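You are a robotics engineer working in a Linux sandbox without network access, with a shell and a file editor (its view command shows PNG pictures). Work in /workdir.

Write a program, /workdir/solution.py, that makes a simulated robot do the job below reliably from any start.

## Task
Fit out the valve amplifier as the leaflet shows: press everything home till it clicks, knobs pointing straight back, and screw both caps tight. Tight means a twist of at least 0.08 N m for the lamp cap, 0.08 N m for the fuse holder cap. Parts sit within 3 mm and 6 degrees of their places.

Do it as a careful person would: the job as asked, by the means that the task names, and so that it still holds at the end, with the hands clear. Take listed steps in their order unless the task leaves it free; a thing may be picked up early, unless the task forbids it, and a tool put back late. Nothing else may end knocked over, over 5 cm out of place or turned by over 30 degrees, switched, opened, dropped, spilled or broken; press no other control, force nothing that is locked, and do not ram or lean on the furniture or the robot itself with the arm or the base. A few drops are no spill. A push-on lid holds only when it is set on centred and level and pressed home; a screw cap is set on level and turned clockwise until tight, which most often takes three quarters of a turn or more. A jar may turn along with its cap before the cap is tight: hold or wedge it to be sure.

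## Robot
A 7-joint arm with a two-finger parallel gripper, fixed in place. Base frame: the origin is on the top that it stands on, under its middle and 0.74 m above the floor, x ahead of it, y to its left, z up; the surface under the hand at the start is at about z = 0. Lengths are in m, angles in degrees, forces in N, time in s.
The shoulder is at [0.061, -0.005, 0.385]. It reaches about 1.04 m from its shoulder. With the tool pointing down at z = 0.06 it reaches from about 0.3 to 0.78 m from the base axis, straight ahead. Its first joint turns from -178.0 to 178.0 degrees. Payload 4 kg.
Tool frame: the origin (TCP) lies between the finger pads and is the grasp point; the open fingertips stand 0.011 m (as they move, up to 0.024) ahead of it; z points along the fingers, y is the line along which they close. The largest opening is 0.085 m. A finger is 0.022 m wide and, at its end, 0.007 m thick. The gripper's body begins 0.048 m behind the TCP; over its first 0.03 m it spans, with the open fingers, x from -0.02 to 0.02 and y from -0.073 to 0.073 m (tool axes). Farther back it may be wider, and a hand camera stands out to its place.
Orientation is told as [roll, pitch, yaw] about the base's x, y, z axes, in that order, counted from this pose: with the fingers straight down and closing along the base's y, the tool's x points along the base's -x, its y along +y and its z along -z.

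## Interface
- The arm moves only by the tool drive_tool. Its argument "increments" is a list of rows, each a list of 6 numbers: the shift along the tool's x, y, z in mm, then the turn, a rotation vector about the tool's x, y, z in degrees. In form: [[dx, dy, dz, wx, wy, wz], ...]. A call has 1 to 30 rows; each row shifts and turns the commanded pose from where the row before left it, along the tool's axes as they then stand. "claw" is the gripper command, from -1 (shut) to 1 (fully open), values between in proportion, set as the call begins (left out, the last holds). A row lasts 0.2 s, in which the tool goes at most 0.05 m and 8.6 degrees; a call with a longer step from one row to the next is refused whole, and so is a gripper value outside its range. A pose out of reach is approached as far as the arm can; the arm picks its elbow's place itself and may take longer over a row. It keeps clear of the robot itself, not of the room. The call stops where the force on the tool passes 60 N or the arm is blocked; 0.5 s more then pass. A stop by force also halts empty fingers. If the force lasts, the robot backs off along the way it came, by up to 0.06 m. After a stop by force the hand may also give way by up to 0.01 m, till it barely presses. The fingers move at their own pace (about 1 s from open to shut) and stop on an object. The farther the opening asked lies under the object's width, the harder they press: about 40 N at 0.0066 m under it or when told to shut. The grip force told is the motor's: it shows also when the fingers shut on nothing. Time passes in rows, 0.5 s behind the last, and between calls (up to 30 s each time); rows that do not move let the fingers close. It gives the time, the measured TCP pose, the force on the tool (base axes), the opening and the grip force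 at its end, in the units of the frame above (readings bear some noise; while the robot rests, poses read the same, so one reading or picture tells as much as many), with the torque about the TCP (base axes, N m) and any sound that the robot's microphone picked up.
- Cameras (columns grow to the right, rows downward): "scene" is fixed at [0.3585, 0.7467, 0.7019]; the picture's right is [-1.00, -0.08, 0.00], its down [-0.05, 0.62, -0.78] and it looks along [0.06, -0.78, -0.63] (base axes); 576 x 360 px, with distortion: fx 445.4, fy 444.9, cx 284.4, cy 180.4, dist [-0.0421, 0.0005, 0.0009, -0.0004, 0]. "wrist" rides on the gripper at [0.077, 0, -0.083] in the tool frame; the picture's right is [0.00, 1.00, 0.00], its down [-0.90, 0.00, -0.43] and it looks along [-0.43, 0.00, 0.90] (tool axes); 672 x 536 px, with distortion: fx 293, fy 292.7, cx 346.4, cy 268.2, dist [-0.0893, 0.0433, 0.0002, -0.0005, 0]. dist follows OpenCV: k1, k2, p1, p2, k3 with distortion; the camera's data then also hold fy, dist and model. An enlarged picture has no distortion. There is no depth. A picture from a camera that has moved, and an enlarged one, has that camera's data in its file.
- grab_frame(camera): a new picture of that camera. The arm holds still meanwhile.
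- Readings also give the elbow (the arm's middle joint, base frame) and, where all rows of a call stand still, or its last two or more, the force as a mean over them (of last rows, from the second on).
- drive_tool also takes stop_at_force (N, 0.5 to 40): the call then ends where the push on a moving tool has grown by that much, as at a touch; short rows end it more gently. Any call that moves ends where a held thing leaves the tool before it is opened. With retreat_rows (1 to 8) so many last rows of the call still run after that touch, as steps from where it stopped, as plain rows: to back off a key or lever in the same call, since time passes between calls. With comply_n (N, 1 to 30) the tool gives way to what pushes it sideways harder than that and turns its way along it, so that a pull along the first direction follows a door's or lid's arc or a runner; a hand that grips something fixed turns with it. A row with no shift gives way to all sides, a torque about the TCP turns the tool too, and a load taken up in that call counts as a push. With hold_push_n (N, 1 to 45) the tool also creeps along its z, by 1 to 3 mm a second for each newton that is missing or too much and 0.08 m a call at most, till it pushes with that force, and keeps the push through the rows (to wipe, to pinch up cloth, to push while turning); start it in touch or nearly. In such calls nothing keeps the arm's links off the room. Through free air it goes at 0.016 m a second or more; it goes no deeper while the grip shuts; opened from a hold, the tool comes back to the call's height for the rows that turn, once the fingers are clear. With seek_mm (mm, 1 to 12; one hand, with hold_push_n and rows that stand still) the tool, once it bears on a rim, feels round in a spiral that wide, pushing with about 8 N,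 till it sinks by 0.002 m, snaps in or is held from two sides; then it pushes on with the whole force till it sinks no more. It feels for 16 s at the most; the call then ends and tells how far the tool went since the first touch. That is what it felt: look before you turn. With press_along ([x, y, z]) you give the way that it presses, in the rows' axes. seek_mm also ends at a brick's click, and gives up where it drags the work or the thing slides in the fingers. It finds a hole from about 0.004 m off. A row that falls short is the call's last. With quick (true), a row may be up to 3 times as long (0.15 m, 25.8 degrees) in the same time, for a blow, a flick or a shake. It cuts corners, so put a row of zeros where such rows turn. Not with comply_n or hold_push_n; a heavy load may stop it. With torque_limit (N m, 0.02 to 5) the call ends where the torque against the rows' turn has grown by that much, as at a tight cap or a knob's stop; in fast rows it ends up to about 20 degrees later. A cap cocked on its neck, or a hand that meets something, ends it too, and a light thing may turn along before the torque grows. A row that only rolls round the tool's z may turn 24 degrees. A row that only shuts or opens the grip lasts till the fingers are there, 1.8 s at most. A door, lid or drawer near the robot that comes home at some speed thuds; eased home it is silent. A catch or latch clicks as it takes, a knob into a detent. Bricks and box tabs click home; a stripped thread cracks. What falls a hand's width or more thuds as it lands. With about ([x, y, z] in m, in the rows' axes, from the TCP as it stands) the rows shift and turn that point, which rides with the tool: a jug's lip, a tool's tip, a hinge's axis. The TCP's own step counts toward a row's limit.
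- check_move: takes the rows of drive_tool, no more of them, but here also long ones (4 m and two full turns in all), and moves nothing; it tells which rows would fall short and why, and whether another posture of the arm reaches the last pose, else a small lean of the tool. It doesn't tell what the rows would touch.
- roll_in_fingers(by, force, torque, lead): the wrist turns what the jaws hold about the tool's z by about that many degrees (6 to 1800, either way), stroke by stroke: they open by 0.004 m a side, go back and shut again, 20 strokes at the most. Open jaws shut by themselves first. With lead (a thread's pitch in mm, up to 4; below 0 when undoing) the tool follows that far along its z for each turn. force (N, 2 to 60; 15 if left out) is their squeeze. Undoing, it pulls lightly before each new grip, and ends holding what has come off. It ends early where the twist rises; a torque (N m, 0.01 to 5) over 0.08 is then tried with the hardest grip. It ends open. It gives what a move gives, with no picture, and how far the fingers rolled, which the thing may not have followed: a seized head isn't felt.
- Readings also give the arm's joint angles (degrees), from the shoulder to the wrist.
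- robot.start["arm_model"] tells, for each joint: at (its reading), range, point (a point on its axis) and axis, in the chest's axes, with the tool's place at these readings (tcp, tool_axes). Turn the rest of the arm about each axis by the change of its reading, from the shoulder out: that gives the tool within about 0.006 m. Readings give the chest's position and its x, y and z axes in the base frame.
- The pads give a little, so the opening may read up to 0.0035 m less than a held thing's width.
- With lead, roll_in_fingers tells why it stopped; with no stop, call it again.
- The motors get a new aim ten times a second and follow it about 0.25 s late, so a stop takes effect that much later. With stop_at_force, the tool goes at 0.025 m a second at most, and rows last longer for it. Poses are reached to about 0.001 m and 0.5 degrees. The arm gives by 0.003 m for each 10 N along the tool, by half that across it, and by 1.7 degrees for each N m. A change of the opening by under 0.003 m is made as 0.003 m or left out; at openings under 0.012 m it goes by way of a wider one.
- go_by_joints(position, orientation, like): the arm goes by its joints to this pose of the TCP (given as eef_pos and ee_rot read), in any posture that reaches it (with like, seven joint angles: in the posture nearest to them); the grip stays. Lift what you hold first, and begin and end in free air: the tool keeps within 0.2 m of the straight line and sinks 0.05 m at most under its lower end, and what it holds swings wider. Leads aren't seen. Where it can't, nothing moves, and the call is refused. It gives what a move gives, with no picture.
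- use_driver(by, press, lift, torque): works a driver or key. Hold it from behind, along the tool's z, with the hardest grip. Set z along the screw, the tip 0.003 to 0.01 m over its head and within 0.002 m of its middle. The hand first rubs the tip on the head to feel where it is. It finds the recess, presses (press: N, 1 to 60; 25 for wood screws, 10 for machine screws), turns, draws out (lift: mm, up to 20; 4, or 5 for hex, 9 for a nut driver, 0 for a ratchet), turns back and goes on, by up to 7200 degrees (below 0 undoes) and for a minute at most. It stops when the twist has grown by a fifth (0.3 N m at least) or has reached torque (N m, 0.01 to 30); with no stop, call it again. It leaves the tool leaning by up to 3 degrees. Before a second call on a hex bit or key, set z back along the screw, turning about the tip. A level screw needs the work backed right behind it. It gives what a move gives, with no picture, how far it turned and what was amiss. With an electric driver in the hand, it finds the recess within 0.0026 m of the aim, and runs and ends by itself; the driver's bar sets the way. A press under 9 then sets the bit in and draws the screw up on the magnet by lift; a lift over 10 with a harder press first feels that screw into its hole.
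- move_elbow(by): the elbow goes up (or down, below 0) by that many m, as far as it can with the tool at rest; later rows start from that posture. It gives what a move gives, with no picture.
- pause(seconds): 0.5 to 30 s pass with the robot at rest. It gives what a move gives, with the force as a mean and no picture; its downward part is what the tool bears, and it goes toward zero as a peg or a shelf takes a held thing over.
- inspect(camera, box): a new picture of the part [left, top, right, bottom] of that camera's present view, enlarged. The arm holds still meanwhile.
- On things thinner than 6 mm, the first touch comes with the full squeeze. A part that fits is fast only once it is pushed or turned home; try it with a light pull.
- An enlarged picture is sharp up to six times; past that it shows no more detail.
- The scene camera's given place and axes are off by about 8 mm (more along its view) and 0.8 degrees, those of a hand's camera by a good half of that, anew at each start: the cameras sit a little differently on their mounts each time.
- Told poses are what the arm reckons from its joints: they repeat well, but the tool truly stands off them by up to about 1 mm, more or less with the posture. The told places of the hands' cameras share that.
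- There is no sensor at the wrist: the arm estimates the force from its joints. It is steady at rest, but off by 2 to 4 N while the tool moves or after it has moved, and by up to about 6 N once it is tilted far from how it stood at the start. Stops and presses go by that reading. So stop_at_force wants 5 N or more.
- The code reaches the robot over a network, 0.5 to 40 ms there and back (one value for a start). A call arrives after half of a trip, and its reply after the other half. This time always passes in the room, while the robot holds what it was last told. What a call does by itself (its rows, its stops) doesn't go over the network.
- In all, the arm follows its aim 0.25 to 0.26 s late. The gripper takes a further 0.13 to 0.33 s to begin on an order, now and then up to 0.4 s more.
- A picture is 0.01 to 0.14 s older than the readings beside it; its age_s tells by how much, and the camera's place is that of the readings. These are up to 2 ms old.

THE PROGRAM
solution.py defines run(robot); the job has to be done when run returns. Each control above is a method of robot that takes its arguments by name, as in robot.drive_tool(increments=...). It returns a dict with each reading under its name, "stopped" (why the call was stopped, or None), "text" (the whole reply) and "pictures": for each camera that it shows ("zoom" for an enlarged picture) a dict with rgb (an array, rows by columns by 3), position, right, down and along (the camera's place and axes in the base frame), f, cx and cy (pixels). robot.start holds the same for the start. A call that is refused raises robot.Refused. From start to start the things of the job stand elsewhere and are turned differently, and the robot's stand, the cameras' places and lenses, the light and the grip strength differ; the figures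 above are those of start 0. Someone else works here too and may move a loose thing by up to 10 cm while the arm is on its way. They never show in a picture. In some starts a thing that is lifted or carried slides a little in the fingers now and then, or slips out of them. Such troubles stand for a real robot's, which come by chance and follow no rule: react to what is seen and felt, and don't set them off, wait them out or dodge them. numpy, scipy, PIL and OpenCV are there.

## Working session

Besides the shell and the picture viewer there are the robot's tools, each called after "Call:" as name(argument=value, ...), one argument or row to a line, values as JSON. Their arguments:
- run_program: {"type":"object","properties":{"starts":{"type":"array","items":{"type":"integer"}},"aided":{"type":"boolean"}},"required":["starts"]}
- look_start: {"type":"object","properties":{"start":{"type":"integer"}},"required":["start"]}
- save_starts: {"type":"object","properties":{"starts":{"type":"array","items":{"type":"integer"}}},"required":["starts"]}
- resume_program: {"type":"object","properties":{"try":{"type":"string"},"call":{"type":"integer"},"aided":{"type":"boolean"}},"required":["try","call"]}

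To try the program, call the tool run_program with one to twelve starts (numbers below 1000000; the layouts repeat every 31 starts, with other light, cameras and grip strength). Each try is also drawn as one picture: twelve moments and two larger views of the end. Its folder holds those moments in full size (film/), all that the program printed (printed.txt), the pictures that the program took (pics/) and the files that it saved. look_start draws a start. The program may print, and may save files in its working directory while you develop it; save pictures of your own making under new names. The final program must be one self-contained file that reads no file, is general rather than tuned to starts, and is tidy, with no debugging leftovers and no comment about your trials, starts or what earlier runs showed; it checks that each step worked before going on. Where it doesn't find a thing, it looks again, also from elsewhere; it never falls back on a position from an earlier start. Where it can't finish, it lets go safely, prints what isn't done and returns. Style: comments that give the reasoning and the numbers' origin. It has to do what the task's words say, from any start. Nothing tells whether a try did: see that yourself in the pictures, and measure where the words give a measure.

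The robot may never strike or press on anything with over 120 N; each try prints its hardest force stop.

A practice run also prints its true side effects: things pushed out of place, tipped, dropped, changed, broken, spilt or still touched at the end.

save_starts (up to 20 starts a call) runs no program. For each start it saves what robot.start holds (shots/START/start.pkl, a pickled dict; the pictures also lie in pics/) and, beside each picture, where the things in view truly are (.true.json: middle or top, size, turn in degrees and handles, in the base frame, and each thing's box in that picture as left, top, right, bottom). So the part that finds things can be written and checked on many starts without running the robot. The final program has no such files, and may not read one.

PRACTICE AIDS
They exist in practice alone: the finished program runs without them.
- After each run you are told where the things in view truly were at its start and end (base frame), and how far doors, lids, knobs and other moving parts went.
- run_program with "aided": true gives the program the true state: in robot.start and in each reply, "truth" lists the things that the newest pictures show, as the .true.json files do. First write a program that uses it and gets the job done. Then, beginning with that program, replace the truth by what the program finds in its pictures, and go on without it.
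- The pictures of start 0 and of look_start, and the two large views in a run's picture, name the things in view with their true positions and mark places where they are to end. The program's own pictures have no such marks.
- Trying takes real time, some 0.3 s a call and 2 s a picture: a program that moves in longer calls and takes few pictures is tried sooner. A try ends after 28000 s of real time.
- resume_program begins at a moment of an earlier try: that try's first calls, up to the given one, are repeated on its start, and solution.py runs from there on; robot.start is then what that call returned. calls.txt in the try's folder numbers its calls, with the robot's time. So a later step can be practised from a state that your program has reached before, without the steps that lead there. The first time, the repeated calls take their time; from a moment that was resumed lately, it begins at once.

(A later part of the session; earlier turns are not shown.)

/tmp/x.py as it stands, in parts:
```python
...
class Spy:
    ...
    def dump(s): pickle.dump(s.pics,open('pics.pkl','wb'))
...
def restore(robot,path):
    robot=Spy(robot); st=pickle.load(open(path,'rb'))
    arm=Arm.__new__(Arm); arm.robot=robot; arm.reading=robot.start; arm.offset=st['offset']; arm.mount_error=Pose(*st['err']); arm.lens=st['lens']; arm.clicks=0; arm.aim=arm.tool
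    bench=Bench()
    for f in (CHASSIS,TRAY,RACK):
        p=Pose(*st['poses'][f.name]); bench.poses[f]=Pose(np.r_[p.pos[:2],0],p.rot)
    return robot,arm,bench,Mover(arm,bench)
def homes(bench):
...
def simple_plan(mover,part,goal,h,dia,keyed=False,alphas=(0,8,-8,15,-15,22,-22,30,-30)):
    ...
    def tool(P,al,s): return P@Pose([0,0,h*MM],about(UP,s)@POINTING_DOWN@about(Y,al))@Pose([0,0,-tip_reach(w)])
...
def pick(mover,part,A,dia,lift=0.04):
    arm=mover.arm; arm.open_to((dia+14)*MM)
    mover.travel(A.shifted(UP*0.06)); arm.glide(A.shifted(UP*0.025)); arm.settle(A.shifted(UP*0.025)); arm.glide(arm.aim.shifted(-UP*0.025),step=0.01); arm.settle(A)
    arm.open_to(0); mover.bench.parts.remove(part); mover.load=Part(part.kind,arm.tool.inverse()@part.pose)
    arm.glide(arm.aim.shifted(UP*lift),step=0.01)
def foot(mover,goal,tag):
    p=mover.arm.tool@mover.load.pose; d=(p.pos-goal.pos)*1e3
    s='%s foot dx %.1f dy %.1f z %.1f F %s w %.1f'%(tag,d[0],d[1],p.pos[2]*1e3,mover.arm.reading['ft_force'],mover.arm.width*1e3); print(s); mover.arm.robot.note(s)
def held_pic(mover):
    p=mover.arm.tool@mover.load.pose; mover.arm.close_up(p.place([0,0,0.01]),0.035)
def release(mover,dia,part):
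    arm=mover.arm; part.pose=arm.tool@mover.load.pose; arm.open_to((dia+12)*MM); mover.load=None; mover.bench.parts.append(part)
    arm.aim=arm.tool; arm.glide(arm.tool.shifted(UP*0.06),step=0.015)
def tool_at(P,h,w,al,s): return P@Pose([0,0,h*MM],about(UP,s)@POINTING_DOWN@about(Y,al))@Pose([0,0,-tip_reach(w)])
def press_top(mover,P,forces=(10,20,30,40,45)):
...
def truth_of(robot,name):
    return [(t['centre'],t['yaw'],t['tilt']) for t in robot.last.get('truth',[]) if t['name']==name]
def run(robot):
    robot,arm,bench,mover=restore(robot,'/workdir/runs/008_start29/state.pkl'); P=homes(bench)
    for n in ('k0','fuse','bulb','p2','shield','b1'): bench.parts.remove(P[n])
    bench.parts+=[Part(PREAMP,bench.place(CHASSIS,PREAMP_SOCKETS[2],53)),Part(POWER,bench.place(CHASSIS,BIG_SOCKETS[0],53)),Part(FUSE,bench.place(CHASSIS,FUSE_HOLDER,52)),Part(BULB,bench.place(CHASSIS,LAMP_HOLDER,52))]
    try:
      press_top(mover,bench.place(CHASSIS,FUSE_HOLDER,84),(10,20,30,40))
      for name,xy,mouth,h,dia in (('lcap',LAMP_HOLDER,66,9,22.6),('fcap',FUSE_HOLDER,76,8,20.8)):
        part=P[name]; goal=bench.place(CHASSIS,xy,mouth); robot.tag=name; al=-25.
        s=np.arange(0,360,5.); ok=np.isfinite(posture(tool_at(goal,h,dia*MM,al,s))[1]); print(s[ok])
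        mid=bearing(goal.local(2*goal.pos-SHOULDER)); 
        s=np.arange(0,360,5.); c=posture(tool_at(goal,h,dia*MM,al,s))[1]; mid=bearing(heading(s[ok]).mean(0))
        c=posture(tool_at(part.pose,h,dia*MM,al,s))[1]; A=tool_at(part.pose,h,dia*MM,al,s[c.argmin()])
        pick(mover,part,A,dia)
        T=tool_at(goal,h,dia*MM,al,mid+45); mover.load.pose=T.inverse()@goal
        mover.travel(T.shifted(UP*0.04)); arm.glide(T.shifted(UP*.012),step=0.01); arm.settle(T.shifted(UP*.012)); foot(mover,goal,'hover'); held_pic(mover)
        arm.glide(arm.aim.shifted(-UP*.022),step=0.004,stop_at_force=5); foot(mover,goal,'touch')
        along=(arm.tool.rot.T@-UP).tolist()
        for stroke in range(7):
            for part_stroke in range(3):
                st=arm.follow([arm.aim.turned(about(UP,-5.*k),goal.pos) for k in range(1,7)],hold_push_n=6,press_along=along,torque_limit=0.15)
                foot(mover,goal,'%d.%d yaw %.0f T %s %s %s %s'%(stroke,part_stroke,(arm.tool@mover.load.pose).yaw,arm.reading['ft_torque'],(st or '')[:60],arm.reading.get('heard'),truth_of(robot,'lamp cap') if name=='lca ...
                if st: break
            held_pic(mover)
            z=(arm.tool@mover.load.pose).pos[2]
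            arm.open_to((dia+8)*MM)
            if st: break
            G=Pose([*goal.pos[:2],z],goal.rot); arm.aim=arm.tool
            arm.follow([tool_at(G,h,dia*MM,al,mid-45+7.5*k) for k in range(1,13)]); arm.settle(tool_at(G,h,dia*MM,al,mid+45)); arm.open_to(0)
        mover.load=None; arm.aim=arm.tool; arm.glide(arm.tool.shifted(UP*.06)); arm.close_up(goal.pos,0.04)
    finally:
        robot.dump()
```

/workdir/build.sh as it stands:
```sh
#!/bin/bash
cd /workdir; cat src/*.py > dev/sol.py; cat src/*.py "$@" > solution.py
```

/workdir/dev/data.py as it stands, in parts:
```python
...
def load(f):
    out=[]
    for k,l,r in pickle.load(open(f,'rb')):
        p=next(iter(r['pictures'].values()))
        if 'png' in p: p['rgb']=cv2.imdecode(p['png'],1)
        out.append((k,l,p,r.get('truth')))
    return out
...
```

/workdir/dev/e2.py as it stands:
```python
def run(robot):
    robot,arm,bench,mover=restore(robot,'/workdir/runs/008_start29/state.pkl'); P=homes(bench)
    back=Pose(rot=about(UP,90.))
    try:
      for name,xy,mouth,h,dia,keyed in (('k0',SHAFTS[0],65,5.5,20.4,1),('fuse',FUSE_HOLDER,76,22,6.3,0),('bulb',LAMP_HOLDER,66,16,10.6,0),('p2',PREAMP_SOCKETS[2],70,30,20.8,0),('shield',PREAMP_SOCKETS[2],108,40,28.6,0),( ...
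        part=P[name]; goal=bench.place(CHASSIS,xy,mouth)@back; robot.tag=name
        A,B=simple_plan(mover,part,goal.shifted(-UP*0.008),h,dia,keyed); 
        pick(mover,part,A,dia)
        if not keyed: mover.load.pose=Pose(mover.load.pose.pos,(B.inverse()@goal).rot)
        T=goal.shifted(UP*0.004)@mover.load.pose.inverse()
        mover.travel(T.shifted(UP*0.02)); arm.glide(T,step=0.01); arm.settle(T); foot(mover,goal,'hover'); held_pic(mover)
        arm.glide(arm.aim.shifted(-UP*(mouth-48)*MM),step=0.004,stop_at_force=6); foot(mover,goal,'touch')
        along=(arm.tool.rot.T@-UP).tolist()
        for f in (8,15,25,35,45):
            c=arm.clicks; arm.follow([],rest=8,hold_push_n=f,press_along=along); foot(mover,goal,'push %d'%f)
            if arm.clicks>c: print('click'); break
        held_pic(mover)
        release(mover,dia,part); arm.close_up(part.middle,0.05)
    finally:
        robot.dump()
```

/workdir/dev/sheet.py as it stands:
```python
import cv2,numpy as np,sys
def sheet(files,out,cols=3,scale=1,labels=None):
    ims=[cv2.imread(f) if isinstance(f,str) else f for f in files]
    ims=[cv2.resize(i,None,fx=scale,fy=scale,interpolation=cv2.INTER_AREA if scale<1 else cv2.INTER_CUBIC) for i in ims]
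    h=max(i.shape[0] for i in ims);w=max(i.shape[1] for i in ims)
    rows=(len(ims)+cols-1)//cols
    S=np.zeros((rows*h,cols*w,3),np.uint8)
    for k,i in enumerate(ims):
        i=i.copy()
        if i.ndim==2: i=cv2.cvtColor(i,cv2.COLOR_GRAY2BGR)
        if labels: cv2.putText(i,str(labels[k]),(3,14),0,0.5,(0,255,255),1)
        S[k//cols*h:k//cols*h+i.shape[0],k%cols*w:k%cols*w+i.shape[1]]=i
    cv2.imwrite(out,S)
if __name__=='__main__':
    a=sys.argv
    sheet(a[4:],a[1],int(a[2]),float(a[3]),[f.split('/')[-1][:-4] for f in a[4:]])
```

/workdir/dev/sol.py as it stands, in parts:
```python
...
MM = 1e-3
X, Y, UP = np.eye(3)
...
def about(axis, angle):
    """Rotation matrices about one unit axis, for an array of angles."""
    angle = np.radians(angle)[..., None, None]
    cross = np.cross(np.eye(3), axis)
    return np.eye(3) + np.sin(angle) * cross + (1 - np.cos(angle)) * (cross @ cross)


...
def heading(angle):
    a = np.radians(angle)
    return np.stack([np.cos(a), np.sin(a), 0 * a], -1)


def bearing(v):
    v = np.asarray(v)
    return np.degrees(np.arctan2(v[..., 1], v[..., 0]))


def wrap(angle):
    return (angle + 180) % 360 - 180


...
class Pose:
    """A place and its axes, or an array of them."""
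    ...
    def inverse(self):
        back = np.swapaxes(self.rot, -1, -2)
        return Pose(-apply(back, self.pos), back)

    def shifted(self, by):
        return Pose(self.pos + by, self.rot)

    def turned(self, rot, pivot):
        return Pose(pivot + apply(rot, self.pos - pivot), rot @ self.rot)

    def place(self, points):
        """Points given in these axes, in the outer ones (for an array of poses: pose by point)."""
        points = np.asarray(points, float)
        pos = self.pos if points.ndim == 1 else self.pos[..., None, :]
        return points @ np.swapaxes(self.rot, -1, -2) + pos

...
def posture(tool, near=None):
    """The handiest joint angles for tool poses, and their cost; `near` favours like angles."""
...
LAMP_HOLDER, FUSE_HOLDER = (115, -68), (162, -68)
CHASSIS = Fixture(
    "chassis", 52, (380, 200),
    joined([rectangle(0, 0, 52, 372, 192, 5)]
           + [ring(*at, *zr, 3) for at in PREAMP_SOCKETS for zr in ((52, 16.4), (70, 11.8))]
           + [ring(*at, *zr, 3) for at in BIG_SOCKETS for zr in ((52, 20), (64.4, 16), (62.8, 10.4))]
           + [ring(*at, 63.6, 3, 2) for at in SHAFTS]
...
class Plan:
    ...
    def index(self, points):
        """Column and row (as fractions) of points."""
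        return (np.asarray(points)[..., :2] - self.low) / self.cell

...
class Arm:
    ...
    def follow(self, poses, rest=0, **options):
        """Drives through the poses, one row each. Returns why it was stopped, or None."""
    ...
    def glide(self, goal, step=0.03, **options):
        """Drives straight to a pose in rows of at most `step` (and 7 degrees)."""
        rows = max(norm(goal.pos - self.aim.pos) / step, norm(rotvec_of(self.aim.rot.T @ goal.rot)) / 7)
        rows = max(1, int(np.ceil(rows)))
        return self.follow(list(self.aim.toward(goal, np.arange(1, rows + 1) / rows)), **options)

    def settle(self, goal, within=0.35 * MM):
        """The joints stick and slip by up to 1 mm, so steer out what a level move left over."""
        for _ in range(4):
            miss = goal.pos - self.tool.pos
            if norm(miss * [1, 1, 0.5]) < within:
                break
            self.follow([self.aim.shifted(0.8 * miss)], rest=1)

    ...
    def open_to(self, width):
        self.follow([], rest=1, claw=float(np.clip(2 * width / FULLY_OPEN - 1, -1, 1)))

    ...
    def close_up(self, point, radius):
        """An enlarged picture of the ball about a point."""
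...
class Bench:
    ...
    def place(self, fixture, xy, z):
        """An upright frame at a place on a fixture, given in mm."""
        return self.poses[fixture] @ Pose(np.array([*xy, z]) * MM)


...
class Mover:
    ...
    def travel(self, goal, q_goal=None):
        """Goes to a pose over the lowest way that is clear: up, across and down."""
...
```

View /workdir/runs/010_start29/film.png

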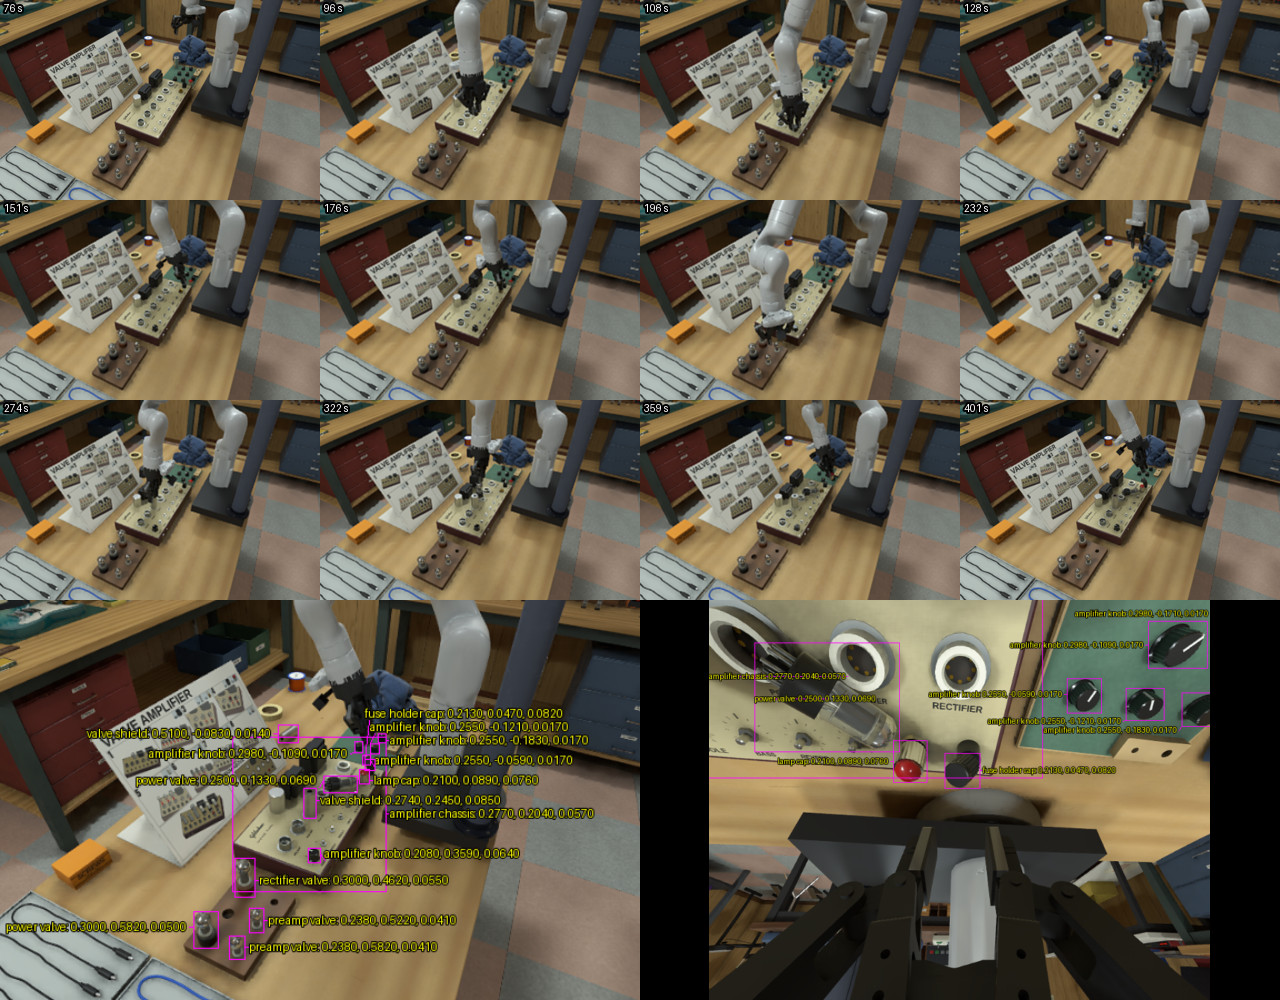

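```bash
cd /workdir && diff <(head -227 runs/010_start29/calls.txt) runs/009_start29/calls.txt | head -20; ls runs/010_start29/pics | head -30 | tr '\n' ' '
```

```text
64,74c64,74
< 64 95.6 s drive_tool
< 65 96.6 s drive_tool
< 66 97.7 s drive_tool
< 67 98.6 s drive_tool
< 68 99.5 s drive_tool
< 69 99.5 s inspect
< 70 101.2 s drive_tool
< 71 103.3 s drive_tool
< 72 105.5 s drive_tool
< 73 107.6 s drive_tool
< 74 109.9 s drive_tool
---
> 64 95.8 s drive_tool
> 65 96.7 s drive_tool
> 66 97.8 s drive_tool
> 67 98.7 s drive_tool
> 68 99.6 s drive_tool
> 69 99.6 s inspect
> 70 101.4 s drive_tool
267_zoom.json 267_zoom.png 302_zoom.json 302_zoom.png 305_zoom.json 305_zoom.png 308_zoom.json 308_zoom.png 326_zoom.json 326_zoom.png 331_zoom.json 331_zoom.png 334_zoom.json 334_zoom.png 
```

```bash
cd /workdir
python3 - <<'EOF'
s=open('/workdir/dev/e3.py').read()
a=s.index("    for n in ('k0'"); b=s.index("      for name,xy,mouth,h,dia in (('lcap'")
s=s[:a]+'''    back=Pose(rot=about(UP,90.))
    try:
      for name,xy,mouth,h,dia,keyed in (('fuse',FUSE_HOLDER,76,26,6.3,0),('bulb',LAMP_HOLDER,66,18,10.6,0)):
        part=P[name]; goal=bench.place(CHASSIS,xy,mouth)@back; robot.tag=name
        A,B=simple_plan(mover,part,goal.shifted(-UP*0.008),h,dia,keyed); 
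        pick(mover,part,A,dia)
        mover.load.pose=Pose(mover.load.pose.pos,(B.inverse()@goal).rot)
        T=goal.shifted(UP*0.004)@mover.load.pose.inverse()
        mover.travel(T.shifted(UP*0.02)); arm.glide(T,step=0.01); arm.settle(T); foot(mover,goal,'hover'); held_pic(mover)
        arm.glide(arm.aim.shifted(-UP*(mouth-48)*MM),step=0.004,stop_at_force=6); foot(mover,goal,'touch')
        release(mover,dia,part); arm.close_up(part.middle,0.03); print(truth_of(robot,'mains fuse'))
        press_top(mover,Pose(part.top,goal.rot),(6,12,20,28,36,45)); arm.close_up(part.middle,0.03); print(truth_of(robot,'mains fuse'))
'''+s[b:]
s=s.replace("torque_limit=0.15","torque_limit=0.12").replace("if st: break\n            held","if st: stops+=1\n            held").replace("            if st: break\n","            if stops>=4: break\n").replace("        for stroke in range(7):","        stops=0\n        for stroke in range(7):").replace("; print(s[ok])","").replace("(st or '')[:60]","(st or '')[11:30]")
s=s.replace("arm.follow([tool_at(G,h,dia*MM,al,mid-45+7.5*k) for k in range(1,13)])","s0=(arm.tool@mover.load.pose).yaw-goal.yaw; arm.follow([tool_at(G,h,dia*MM,al,mid+45+wrap(s0)*(1-k/12)) for k in range(1,13)])")
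open('/workdir/dev/e3.py','w').write(s)
EOF
cat dev/tools.py dev/exp.py dev/e3.py > /tmp/x.py; ./build.sh /tmp/x.py
```

```text
(no output)
```

Call:
resume_program(
  try="008_start29",
  call=52,
  aided=true,
)

```text
start 29: the program ran to its end; ended at 333 s after 202 calls; force stops 0; side effects: none; picture: runs/011_start29/film.png
truly, at the start (base frame, m): amplifier chassis middle [0.28, 0.21, 0.057], turned -90.0 degrees; preamp valve middle [0.238, 0.582, 0.041], turned -90.0 degrees; valve shield middle [0.51, -0.083, 0.014], turned -8.0 degrees; preamp valve middle [0.238, 0.522, 0.041], turned -90.0 degrees; preamp valve middle [0.238, 0.462, 0.041], turned -90.0 degrees; valve shield middle [0.348, -0.18, 0.039], turned -90.0 degrees; power valve middle [0.3, 0.582, 0.05], turned -90.0 degrees; power valve middle [0.3, 0.522, 0.05], turned -90.0 degrees; rectifier valve middle [0.3, 0.462, 0.055], turned -90.0 degrees; amplifier knob middle [0.298, -0.047, 0.017], turned -70.0 degrees; amplifier knob middle [0.298, -0.109, 0.017], turned -125.0 degrees; amplifier knob middle [0.298, -0.171, 0.017], turned -40.0 degrees; amplifier knob middle [0.255, -0.059, 0.017], turned -100.0 degrees; amplifier knob middle [0.255, -0.121, 0.017], turned -60.0 degrees; amplifier knob middle [0.255, -0.183, 0.017], turned -145.0 degrees; lamp cap middle [0.21, -0.045, 0.023], turned -90.0 degrees
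truly, at the end (base frame, m): amplifier chassis middle [0.28, 0.21, 0.057], turned -90.0 degrees; preamp valve middle [0.238, 0.582, 0.041], turned -90.0 degrees; valve shield middle [0.51, -0.083, 0.014], turned -8.0 degrees; preamp valve middle [0.238, 0.522, 0.041], turned -90.0 degrees; preamp valve middle [0.238, 0.462, 0.041], turned -90.0 degrees; valve shield middle [0.348, -0.18, 0.039], turned -90.0 degrees; power valve middle [0.3, 0.582, 0.05], turned -90.0 degrees; power valve middle [0.3, 0.522, 0.05], turned -90.0 degrees; rectifier valve middle [0.3, 0.462, 0.055], turned -90.0 degrees; amplifier knob middle [0.298, -0.047, 0.017], turned -70.0 degrees; amplifier knob middle [0.298, -0.109, 0.017], turned -125.0 degrees; amplifier knob middle [0.298, -0.171, 0.017], turned -40.0 degrees; amplifier knob middle [0.255, -0.059, 0.017], turned -100.0 degrees; amplifier knob middle [0.255, -0.121, 0.017], turned -60.0 degrees; amplifier knob middle [0.255, -0.183, 0.017], turned -145.0 degrees; lamp cap middle [0.212, 0.095, 0.075], turned 154.0 degrees
05, 0.15]  None [] foot dx -0.6 dy -0.2 z 60.1 F [-0.8, 0.4, 3.6] w 22.5
2.1 yaw -150 T [0.21, 0.27, 0.15]  None [] foot dx -0.9 dy -0.2 z 60.0 F [-0.5, -0.7, 4.1] w 22.5
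2.2 yaw -180 T [-0.19, 0.24, 0.25]  None [] foot dx -0.8 dy 0.1 z 59.9 F [-0.7, 0.0, 4.0] w 22.5
3.0 yaw -120 T [0.36, 0.14, 0.07]  None [] foot dx -0.7 dy -0.3 z 60.3 F [1.5, -3.4, 6.0] w 22.5
3.1 yaw -150 T [0.21, -0.01, 0.07]  None [] foot dx -1.0 dy -0.0 z 60.1 F [0.4, -1.8, 6.5] w 22.5
3.2 yaw 180 T [0.15, 0.05, 0.12]  None [] foot dx -1.0 dy 0.5 z 59.9 F [-0.8, -4.4, 5.5] w 22.5
4.0 yaw -105 T [0.1, -0.01, 0.15] row 4: the torque g None [] foot dx 0.0 dy 0.5 z 60.5 F [-2.0, 0.6, 1.0] w 22.5
4.1 yaw -135 T [-0.06, -0.12, 0.14]  None [] foot dx 0.2 dy 0.3 z 60.1 F [-0.2, 0.6, 7.3] w 22.5
4.2 yaw -165 T [0.29, 0.02, 0.01]  None [] foot dx 0.2 dy 0.3 z 60.3 F [-0.5, -2.1, 6.6] w 22.5
5.0 yaw -120 T [0.3, 0.12, 0.08]  None [] foot dx -0.0 dy 0.5 z 60.7 F [0.3, 0.2, 3.6] w 22.9
5.1 yaw -150 T [0.1, 0.06, 0.07]  None [] foot dx -0.1 dy 0.1 z 60.7 F [-0.4, 1.5, 6.6] w 22.9
5.2 yaw -180 T [0.16, 0.12, 0.05]  None [] foot dx 0.1 dy 0.2 z 60.6 F [-0.4, 0.6, 6.1] w 22.9
6.0 yaw -103 T [0.18, 0.05, 0.16] row 4: the torque g None [] foot dx -0.3 dy 0.1 z 60.7 F [-0.3, -0.1, 0.7] w 22.9
6.1 yaw -133 T [0.07, 0.18, 0.22]  None [] foot dx -0.2 dy 0.2 z 60.3 F [0.3, -0.6, 6.0] w 22.9
6.2 yaw -163 T [0.23, 0.15, 0.03]  None [] foot dx -0.1 dy 0.2 z 60.2 F [0.2, -1.4, 6.4] w 22.9
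hover foot dx -0.1 dy 0.1 z 88.3 F [-0.6, -0.7, -0.4] w 20.8
touch foot dx -0.3 dy 0.3 z 71.2 F [-0.7, 0.1, 1.4] w 20.8
0.0 yaw -119 T [0.41, 0.07, 0.08]  None  foot dx -0.1 dy 0.2 z 71.3 F [-1.8, 1.3, 4.1] w 20.8
0.1 yaw -150 T [0.16, -0.05, 0.05]  None  foot dx 0.1 dy 0.1 z 71.0 F [-0.4, -0.7, 6.6] w 20.8
0.2 yaw -168 T [0.19, 0.05, 0.11] row 6: the torque g None  foot dx -0.0 dy -0.1 z 71.1 F [-0.6, 0.9, 0.6] w 20.8
1.0 yaw -120 T [0.17, 0.17, 0.13] row 6: the torque g None  foot dx 0.4 dy 0.4 z 71.0 F [0.4, 0.6, -0.2] w 20.4
1.1 yaw -150 T [0.29, 0.14, 0.08]  None  foot dx 0.4 dy 0.1 z 71.0 F [0.6, -0.8, 6.2] w 20.4
1.2 yaw -179 T [0.22, 0.21, 0.09]  None  foot dx 0.3 dy -0.1 z 71.1 F [-0.1, -2.4, 3.9] w 20.4
2.0 yaw -95 T [0.11, 0.09, 0.01] row 3: the torque g None  foot dx -0.5 dy 0.1 z 71.5 F [1.2, 0.5, 1.5] w 20.4
2.1 yaw -113 T [0.22, -0.04, 0.15] row 5: the torque g None  foot dx -0.4 dy 0.1 z 71.4 F [0.1, -0.9, 0.5] w 20.4
2.2 yaw -143 T [0.2, 0.03, 0.21]  None  foot dx -0.6 dy -0.1 z 71.2 F [-0.7, 0.0, 5.9] w 20.4
```

```bash
cd /workdir; cat runs/011_start29/printed.txt | head -48
```

```text
plan fuse alpha -22.0 225.0 195.0 cost 2.75
hover foot dx 0.3 dy 0.1 z 80.9 F [-0.7, 0.0, 0.5] w 6.1
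touch foot dx -0.3 dy 0.1 z 52.4 F [0.4, 0.0, -0.1] w 6.1
[([0.212, 0.048, 0.068], -30.0, 0)]
top push 6 [-0.2  0.2 -0.6] [1.9, 0.6, 7.2] None
top push 12 [-0.3  0.2 -0.8] [2.3, 0.4, 13.4] None
top push 20 [-0.2  0.2 -0.9] [2.5, 0.2, 19.6] None
top push 28 [-0.3  0.4 -1. ] [2.9, -0.2, 27.8] None
top push 36 [-0.1  0.5 -1.2] [5.0, 0.7, 35.0] None
top push 45 [ 0.8  0.4 -1.6] [3.1, 0.5, 44.4] None
[([0.212, 0.048, 0.068], -34.0, 0)]
plan bulb alpha -15.0 225.0 210.0 cost 1.88
hover foot dx -0.3 dy 0.6 z 69.9 F [0.2, 0.6, -0.2] w 10.1
touch foot dx -0.1 dy 0.6 z 53.1 F [-0.5, -0.2, 0.3] w 10.1
[([0.212, 0.048, 0.068], -34.0, 0)]
top push 6 [-0.1 -0.5  1.1] [0.6, -0.3, 5.7] None
top push 12 [-0.1 -0.5  0.9] [0.7, -0.3, 11.3] None
top push 20 [-0.  -0.6  0.6] [0.7, -0.5, 17.9] None
top push 28 [ 0.2 -0.8 -0.4] [1.2, 0.4, 27.1] snap
[([0.212, 0.048, 0.068], -34.0, 0)]
hover foot dx 0.1 dy -0.2 z 77.8 F [0.1, -0.5, 0.7] w 22.1
touch foot dx -0.3 dy -0.1 z 61.1 F [0.7, -0.1, 1.6] w 22.1
0.0 yaw -120 T [0.15, 0.31, 0.14]  None [] foot dx -0.3 dy 0.1 z 61.1 F [0.8, 0.3, 5.3] w 22.1
0.1 yaw -150 T [0.17, -0.01, 0.25]  None [] foot dx -0.4 dy 0.1 z 61.0 F [0.8, 0.9, 7.2] w 22.1
0.2 yaw -180 T [0.11, 0.05, 0.13]  None [] foot dx -0.4 dy 0.1 z 60.8 F [-0.5, -1.0, 6.3] w 22.1
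1.0 yaw -92 T [0.18, 0.03, 0.12] row 2: the torque g None [] foot dx -0.3 dy 0.1 z 60.6 F [0.3, -0.2, 2.1] w 22.1
1.1 yaw -122 T [0.23, 0.02, 0.24] row 6: the torque g None [] foot dx -0.1 dy 0.2 z 60.8 F [0.2, -0.1, 0.2] w 22.1
1.2 yaw -152 T [0.14, 0.01, 0.16]  None [] foot dx -0.2 dy 0.1 z 60.4 F [-1.0, -0.4, 2.3] w 22.1
2.0 yaw -120 T [0.05, 0.05, 0.15]  None [] foot dx -0.6 dy -0.2 z 60.1 F [-0.8, 0.4, 3.6] w 22.5
2.1 yaw -150 T [0.21, 0.27, 0.15]  None [] foot dx -0.9 dy -0.2 z 60.0 F [-0.5, -0.7, 4.1] w 22.5
2.2 yaw -180 T [-0.19, 0.24, 0.25]  None [] foot dx -0.8 dy 0.1 z 59.9 F [-0.7, 0.0, 4.0] w 22.5
3.0 yaw -120 T [0.36, 0.14, 0.07]  None [] foot dx -0.7 dy -0.3 z 60.3 F [1.5, -3.4, 6.0] w 22.5
3.1 yaw -150 T [0.21, -0.01, 0.07]  None [] foot dx -1.0 dy -0.0 z 60.1 F [0.4, -1.8, 6.5] w 22.5
3.2 yaw 180 T [0.15, 0.05, 0.12]  None [] foot dx -1.0 dy 0.5 z 59.9 F [-0.8, -4.4, 5.5] w 22.5
4.0 yaw -105 T [0.1, -0.01, 0.15] row 4: the torque g None [] foot dx 0.0 dy 0.5 z 60.5 F [-2.0, 0.6, 1.0] w 22.5
4.1 yaw -135 T [-0.06, -0.12, 0.14]  None [] foot dx 0.2 dy 0.3 z 60.1 F [-0.2, 0.6, 7.3] w 22.5
4.2 yaw -165 T [0.29, 0.02, 0.01]  None [] foot dx 0.2 dy 0.3 z 60.3 F [-0.5, -2.1, 6.6] w 22.5
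5.0 yaw -120 T [0.3, 0.12, 0.08]  None [] foot dx -0.0 dy 0.5 z 60.7 F [0.3, 0.2, 3.6] w 22.9
5.1 yaw -150 T [0.1, 0.06, 0.07]  None [] foot dx -0.1 dy 0.1 z 60.7 F [-0.4, 1.5, 6.6] w 22.9
5.2 yaw -180 T [0.16, 0.12, 0.05]  None [] foot dx 0.1 dy 0.2 z 60.6 F [-0.4, 0.6, 6.1] w 22.9
6.0 yaw -103 T [0.18, 0.05, 0.16] row 4: the torque g None [] foot dx -0.3 dy 0.1 z 60.7 F [-0.3, -0.1, 0.7] w 22.9
6.1 yaw -133 T [0.07, 0.18, 0.22]  None [] foot dx -0.2 dy 0.2 z 60.3 F [0.3, -0.6, 6.0] w 22.9
6.2 yaw -163 T [0.23, 0.15, 0.03]  None [] foot dx -0.1 dy 0.2 z 60.2 F [0.2, -1.4, 6.4] w 22.9
hover foot dx -0.1 dy 0.1 z 88.3 F [-0.6, -0.7, -0.4] w 20.8
touch foot dx -0.3 dy 0.3 z 71.2 F [-0.7, 0.1, 1.4] w 20.8
0.0 yaw -119 T [0.41, 0.07, 0.08]  None  foot dx -0.1 dy 0.2 z 71.3 F [-1.8, 1.3, 4.1] w 20.8
0.1 yaw -150 T [0.16, -0.05, 0.05]  None  foot dx 0.1 dy 0.1 z 71.0 F [-0.4, -0.7, 6.6] w 20.8
0.2 yaw -168 T [0.19, 0.05, 0.11] row 6: the torque g None  foot dx -0.0 dy -0.1 z 71.1 F [-0.6, 0.9, 0.6] w 20.8
```

```bash
cd /workdir && tail -n +49 runs/011_start29/printed.txt | head; grep -c crack runs/011_start29/log.txt; grep -o "heard: [a-z]*" runs/011_start29/log.txt | sort | uniq -c;  python3 dev/sheet.py view/a.png 6 0.45 $(ls runs/011_start29/pics/*zoom*.png | tail -18); python3 - <<'EOF'
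import pickle
L=pickle.load(open('/workdir/runs/011_start29/pics.pkl','rb'))
for l in L: print(l[0],[(t['name'][:6],t['centre'],t['yaw'],t['tilt']) for t in l[4] if 'cap' in t['name'] or 'bulb' in t['name']])
EOF
```

```text
1.0 yaw -120 T [0.17, 0.17, 0.13] row 6: the torque g None  foot dx 0.4 dy 0.4 z 71.0 F [0.4, 0.6, -0.2] w 20.4
1.1 yaw -150 T [0.29, 0.14, 0.08]  None  foot dx 0.4 dy 0.1 z 71.0 F [0.6, -0.8, 6.2] w 20.4
1.2 yaw -179 T [0.22, 0.21, 0.09]  None  foot dx 0.3 dy -0.1 z 71.1 F [-0.1, -2.4, 3.9] w 20.4
2.0 yaw -95 T [0.11, 0.09, 0.01] row 3: the torque g None  foot dx -0.5 dy 0.1 z 71.5 F [1.2, 0.5, 1.5] w 20.4
2.1 yaw -113 T [0.22, -0.04, 0.15] row 5: the torque g None  foot dx -0.4 dy 0.1 z 71.4 F [0.1, -0.9, 0.5] w 20.4
2.2 yaw -143 T [0.2, 0.03, 0.21]  None  foot dx -0.6 dy -0.1 z 71.2 F [-0.7, 0.0, 5.9] w 20.4
0
      1 heard: snap
fuse []
fuse []
fuse []
bulb []
bulb []
bulb []
lcap []
lcap []
lcap []
lcap []
lcap []
lcap []
lcap []
lcap []
lcap []
fcap []
fcap []
fcap []
fcap []
fcap []
```

View /workdir/view/a.png

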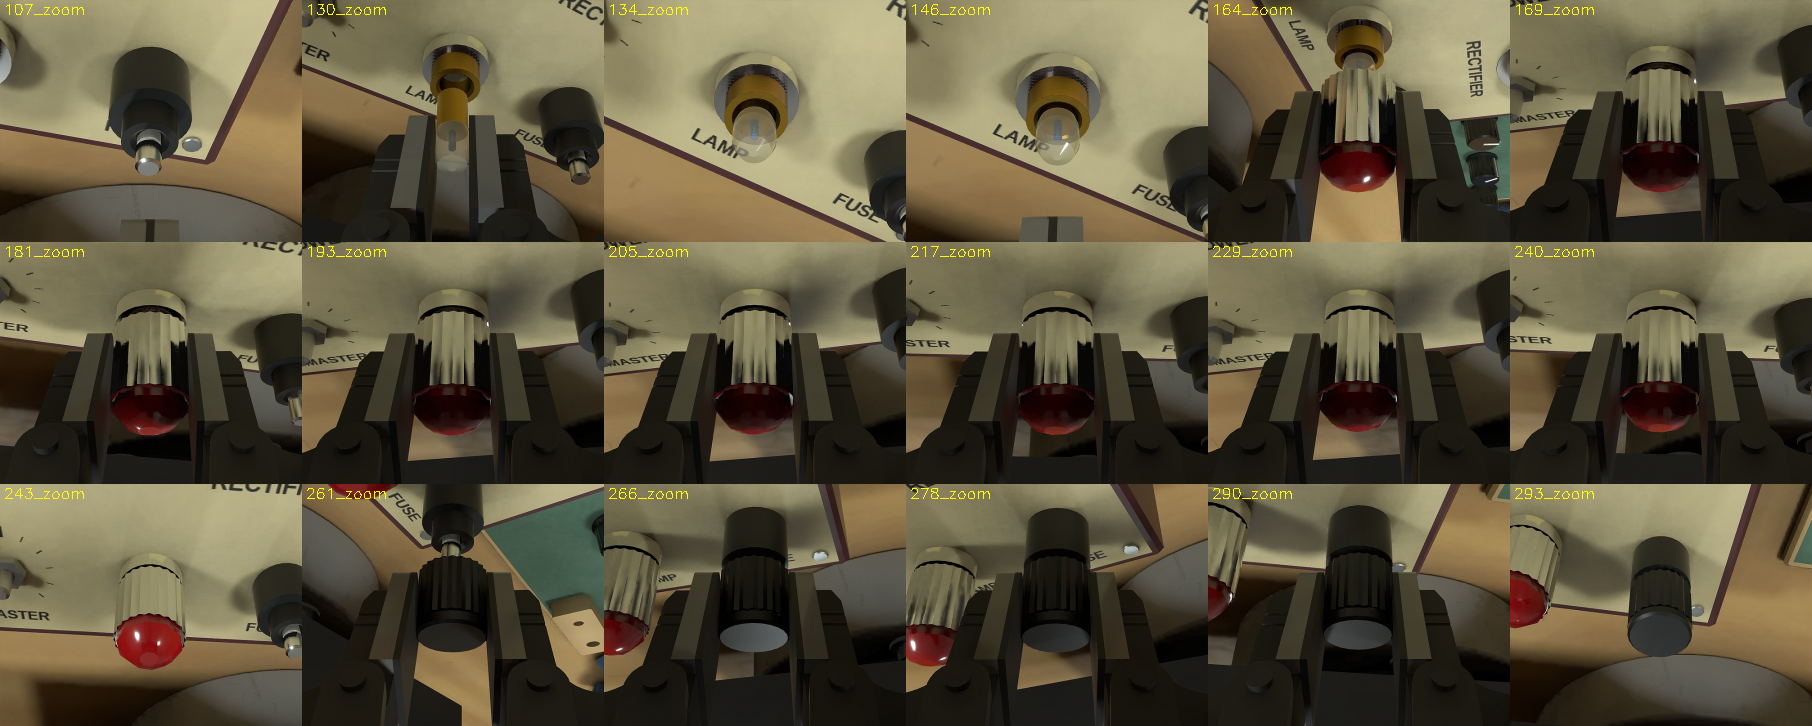

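```bash
cd /workdir && ls runs/011_start29/pics | sed 's/^[0-9]*_//' | sort | uniq -c; python3 - <<'EOF'
import pickle,json
L=pickle.load(open('/workdir/runs/011_start29/pics.pkl','rb'))
print([t['name'] for t in L[8][4]])
L=pickle.load(open('/workdir/runs/008_start29/pics.pkl','rb'))
for l in L: print(l[0],l[1],len(l[4]),[t['name'][:3]+t['name'][-3:] for t in l[4]][-6:])
EOF
grep -n "hold_push" runs/011_start29/log.txt | sed -n '11,22p' | sed 's/.press_along.: \[[^]]*\]//' | cut -c1-330
```

```text
     21 zoom.json
     21 zoom.png
['amplifier chassis', 'mains fuse', 'preamp valve', 'valve shield', 'preamp valve', 'valve shield', 'preamp valve', 'valve shield', 'power valve', 'power valve', 'rectifier valve', 'amplifier knob', 'amplifier knob', 'amplifier knob', 'amplifier knob', 'amplifier knob']
chassis wrist 16 ['ampnob', 'ampnob', 'ampnob', 'ampnob', 'ampnob', 'ampnob']
chassis wrist 16 ['ampnob', 'ampnob', 'ampnob', 'ampnob', 'ampnob', 'ampnob']
chassis wrist 16 ['ampnob', 'ampnob', 'ampnob', 'ampnob', 'ampnob', 'lamcap']
chassis wrist 16 ['ampnob', 'ampnob', 'ampnob', 'ampnob', 'ampnob', 'lamcap']
chassis wrist 16 ['ampnob', 'ampnob', 'ampnob', 'ampnob', 'ampnob', 'ampnob']
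chassis wrist 16 ['ampnob', 'ampnob', 'ampnob', 'ampnob', 'ampnob', 'lamcap']
chassis wrist 16 ['reclve', 'ampnob', 'ampnob', 'ampnob', 'ampnob', 'ampnob']
rack wrist 16 ['ampnob', 'ampnob', 'ampnob', 'ampnob', 'ampnob', 'lamcap']
rack zoom 16 ['ampnob', 'ampnob', 'ampnob', 'ampnob', 'ampnob', 'lamcap']
rack wrist 16 ['ampnob', 'ampnob', 'ampnob', 'ampnob', 'ampnob', 'lamcap']
rack zoom 16 ['ampnob', 'ampnob', 'ampnob', 'ampnob', 'ampnob', 'lamcap']
rack wrist 16 ['ampnob', 'ampnob', 'ampnob', 'ampnob', 'ampnob', 'lamcap']
rack zoom 16 ['ampnob', 'ampnob', 'ampnob', 'ampnob', 'ampnob', 'lamcap']
tray wrist 16 ['reclve', 'ampnob', 'ampnob', 'ampnob', 'ampnob', 'ampnob']
tray zoom 16 ['reclve', 'ampnob', 'ampnob', 'ampnob', 'ampnob', 'ampnob']
tray wrist 16 ['reclve', 'ampnob', 'ampnob', 'ampnob', 'ampnob', 'ampnob']
tray zoom 16 ['reclve', 'ampnob', 'ampnob', 'ampnob', 'ampnob', 'ampnob']
tray wrist 16 ['reclve', 'ampnob', 'ampnob', 'ampnob', 'ampnob', 'ampnob']
tray zoom 16 ['reclve', 'ampnob', 'ampnob', 'ampnob', 'ampnob', 'ampnob']
92:86 drive_tool {'increments': 6, 'hold_push_n': 6, , 'torque_limit': 0.12} t 183.4 [0.2188, 0.1026, 0.0921] [0.1, -25.1, -132.4] F [0.8, 0.3, 5.3] T [0.15, 0.31, 0.14] w 0.0221 38.7 q [35, 45, -5, 131, 14, 30, -6] 
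94:87 drive_tool {'increments': 6, 'hold_push_n': 6, , 'torque_limit': 0.12} t 185.1 [0.2216, 0.0982, 0.092] [0.2, -25.2, -162.3] F [0.8, 0.9, 7.2] T [0.17, -0.01, 0.25] w 0.0221 39.4 q [21, 45, -6, 131, 1, 29, -10] 
96:88 drive_tool {'increments': 6, 'hold_push_n': 6, , 'torque_limit': 0.12} t 186.8 [0.2219, 0.0929, 0.0918] [0.3, -25.2, 167.6] F [-0.5, -1.0, 6.3] T [0.11, 0.05, 0.13] w 0.0221 38.5 q [7, 45, -8, 135, -12, 24, -14] 
105:96 drive_tool {'increments': 6, 'hold_push_n': 6, , 'torque_limit': 0.12} t 196.1 [0.2144, 0.1048, 0.0917] [0.0, -24.8, -104.3] F [0.3, -0.2, 2.1] T [0.18, 0.03, 0.12] w 0.0221 38.9 q [49, 44, -2, 135, 27, 26, -3] stopped in row 2: the torque grew by the amount asked; the commanded pose is now the measured one
107:97 drive_tool {'increments': 6, 'hold_push_n': 6, , 'torque_limit': 0.12} t 198.3 [0.2192, 0.1024, 0.0918] [0.1, -24.9, -134.7] F [0.2, -0.1, 0.2] T [0.23, 0.02, 0.24] w 0.0221 38.7 q [34, 45, -5, 131, 13, 30, -6] stopped in row 6: the torque grew by the amount asked; the commanded pose is now the measured one
109:98 drive_tool {'increments': 6, 'hold_push_n': 6, , 'torque_limit': 0.12} t 200.0 [0.2218, 0.0978, 0.0914] [0.2, -25.0, -164.8] F [-1.0, -0.4, 2.3] T [0.14, 0.01, 0.16] w 0.0221 38.4 q [20, 45, -6, 131, 0, 29, -10] 
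119:107 drive_tool {'increments': 6, 'hold_push_n': 6, , 'torque_limit': 0.12} t 211.2 [0.2184, 0.1024, 0.0911] [0.1, -25.1, -132.1] F [-0.8, 0.4, 3.6] T [0.05, 0.05, 0.15] w 0.0225 38.7 q [35, 45, -5, 131, 14, 30, -6] 
121:108 drive_tool {'increments': 6, 'hold_push_n': 6, , 'torque_limit': 0.12} t 212.9 [0.2211, 0.0979, 0.091] [0.0, -25.2, -162.1] F [-0.5, -0.7, 4.1] T [0.21, 0.27, 0.15] w 0.0225 38.6 q [21, 45, -6, 131, 1, 29, -10] 
123:109 drive_tool {'increments': 6, 'hold_push_n': 6, , 'torque_limit': 0.12} t 214.6 [0.2214, 0.0928, 0.0909] [-0.1, -25.1, 167.8] F [-0.7, 0.0, 4.0] T [-0.19, 0.24, 0.25] w 0.0225 38.5 q [6, 45, -8, 135, -12, 24, -13] 
133:118 drive_tool {'increments': 6, 'hold_push_n': 6, , 'torque_limit': 0.12} t 225.8 [0.2182, 0.1022, 0.0913] [0.3, -24.9, -132.4] F [1.5, -3.4, 6.0] T [0.36, 0.14, 0.07] w 0.0225 38.6 q [36, 45, -5, 132, 14, 29, -6] 
135:119 drive_tool {'increments': 6, 'hold_push_n': 6, , 'torque_limit': 0.12} t 227.5 [0.2209, 0.0981, 0.0911] [0.3, -25.1, -162.5] F [0.4, -1.8, 6.5] T [0.21, -0.01, 0.07] w 0.0225 39.1 q [22, 45, -6, 131, 1, 29, -10] 
137:120 drive_tool {'increments': 6, 'hold_push_n': 6, , 'torque_limit': 0.12} t 229.2 [0.2212, 0.0932, 0.0909] [0.2, -25.1, 167.4] F [-0.8, -4.4, 5.5] T [0.15, 0.05, 0.12] w 0.0225 38.8 q [7, 45, -8, 135, -12, 24, -14] 
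```

```bash
cd /workdir && cat > dev/e4.py <<'EOF'
def run(robot):
    robot,arm,bench,mover=restore(robot,'/workdir/runs/008_start29/state.pkl'); P=homes(bench)
    back=Pose(rot=about(UP,90.))
    try:
      for name,xy,mouth,h,dia,keyed in (('fuse',FUSE_HOLDER,76,26,6.3,0),):
        part=P[name]; goal=bench.place(CHASSIS,xy,mouth)@back; robot.tag=name
        A,B=simple_plan(mover,part,goal.shifted(-UP*0.008),h,dia,keyed); 
        pick(mover,part,A,dia)
        mover.load.pose=Pose(mover.load.pose.pos,(B.inverse()@goal).rot)
        T=goal.shifted(UP*0.004)@mover.load.pose.inverse()
        mover.travel(T.shifted(UP*0.02)); arm.glide(T,step=0.01); arm.settle(T)
        arm.glide(arm.aim.shifted(-UP*(mouth-48)*MM),step=0.004,stop_at_force=6); foot(mover,goal,'touch')
        release(mover,dia,part)
      for name,xy,mouth,h,dia in (('fcap',FUSE_HOLDER,76,8,20.8),('lcap',LAMP_HOLDER,66,9,22.6)):
        part=P[name]; goal=bench.place(CHASSIS,xy,mouth); robot.tag=name; al=-25.
        s=np.arange(0,360,5.); ok=np.isfinite(posture(tool_at(goal,h,dia*MM,al,s))[1]); mid=bearing(heading(s[ok]).mean(0))
        c=posture(tool_at(part.pose,h,dia*MM,al,s))[1]; A=tool_at(part.pose,h,dia*MM,al,s[c.argmin()])
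        pick(mover,part,A,dia)
        T=tool_at(goal,h,dia*MM,al,mid+45); mover.load.pose=T.inverse()@goal
        mover.travel(T.shifted(UP*0.04)); arm.glide(T.shifted(UP*.012),step=0.01); arm.settle(T.shifted(UP*.012))
        arm.glide(arm.aim.shifted(-UP*.022),step=0.004,stop_at_force=6); foot(mover,goal,'touch')
        along=(arm.tool.rot.T@-UP).tolist()
        def tr():
            robot.grab_frame(camera='wrist'); r=robot.inspect(camera='wrist',box=[270,280,420,400]); return [(t['name'][:4],t['centre'][2],t['yaw']) for t in r['truth'] if 'cap' in t['name']]
        robot.grab_frame(camera='scene'); print(tr())
        for stroke in range(7):
            ts=[];zs=[]
            for part_stroke in range(6):
                st=arm.follow([arm.aim.turned(about(UP,-5.*k),goal.pos) for k in range(1,4)],**(dict(hold_push_n=6,press_along=along) if stroke<3 else {}))
                ts.append(arm.reading['ft_torque'][2]); zs.append(round((arm.tool@mover.load.pose).pos[2]*1e3,1))
            print(stroke,'Tz',ts,'z',zs[::2],'w',arm.width,arm.reading['ft_force'],arm.reading.get('heard'),tr())
            z=(arm.tool@mover.load.pose).pos[2]
            arm.open_to((dia+8)*MM); t0=arm.reading['ft_torque'][2]
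            G=Pose([*goal.pos[:2],z],goal.rot); arm.aim=arm.tool
            def goback():
                s0=(arm.tool@mover.load.pose).yaw-goal.yaw; arm.follow([tool_at(G,h,dia*MM,al,mid+45+wrap(s0)*(1-k/12)) for k in range(1,13)]); arm.settle(tool_at(G,h,dia*MM,al,mid+45))
            goback()
            if stroke==6:
                ts=[]
                for part_stroke in range(6):
                    arm.follow([arm.aim.turned(about(UP,-5.*k),goal.pos) for k in range(1,4)]); ts.append(arm.reading['ft_torque'][2])
                print('free',ts); break
            t1=arm.reading['ft_torque'][2]; arm.open_to(0); print('   opened',t0,'back',t1,'shut',arm.reading['ft_torque'][2])
        mover.load=None; arm.aim=arm.tool; arm.glide(arm.tool.shifted(UP*.06))
    finally:
        robot.dump()
EOF
cat dev/tools.py dev/exp.py dev/e4.py > /tmp/x.py; ./build.sh /tmp/x.py
```

```text
(no output)
```

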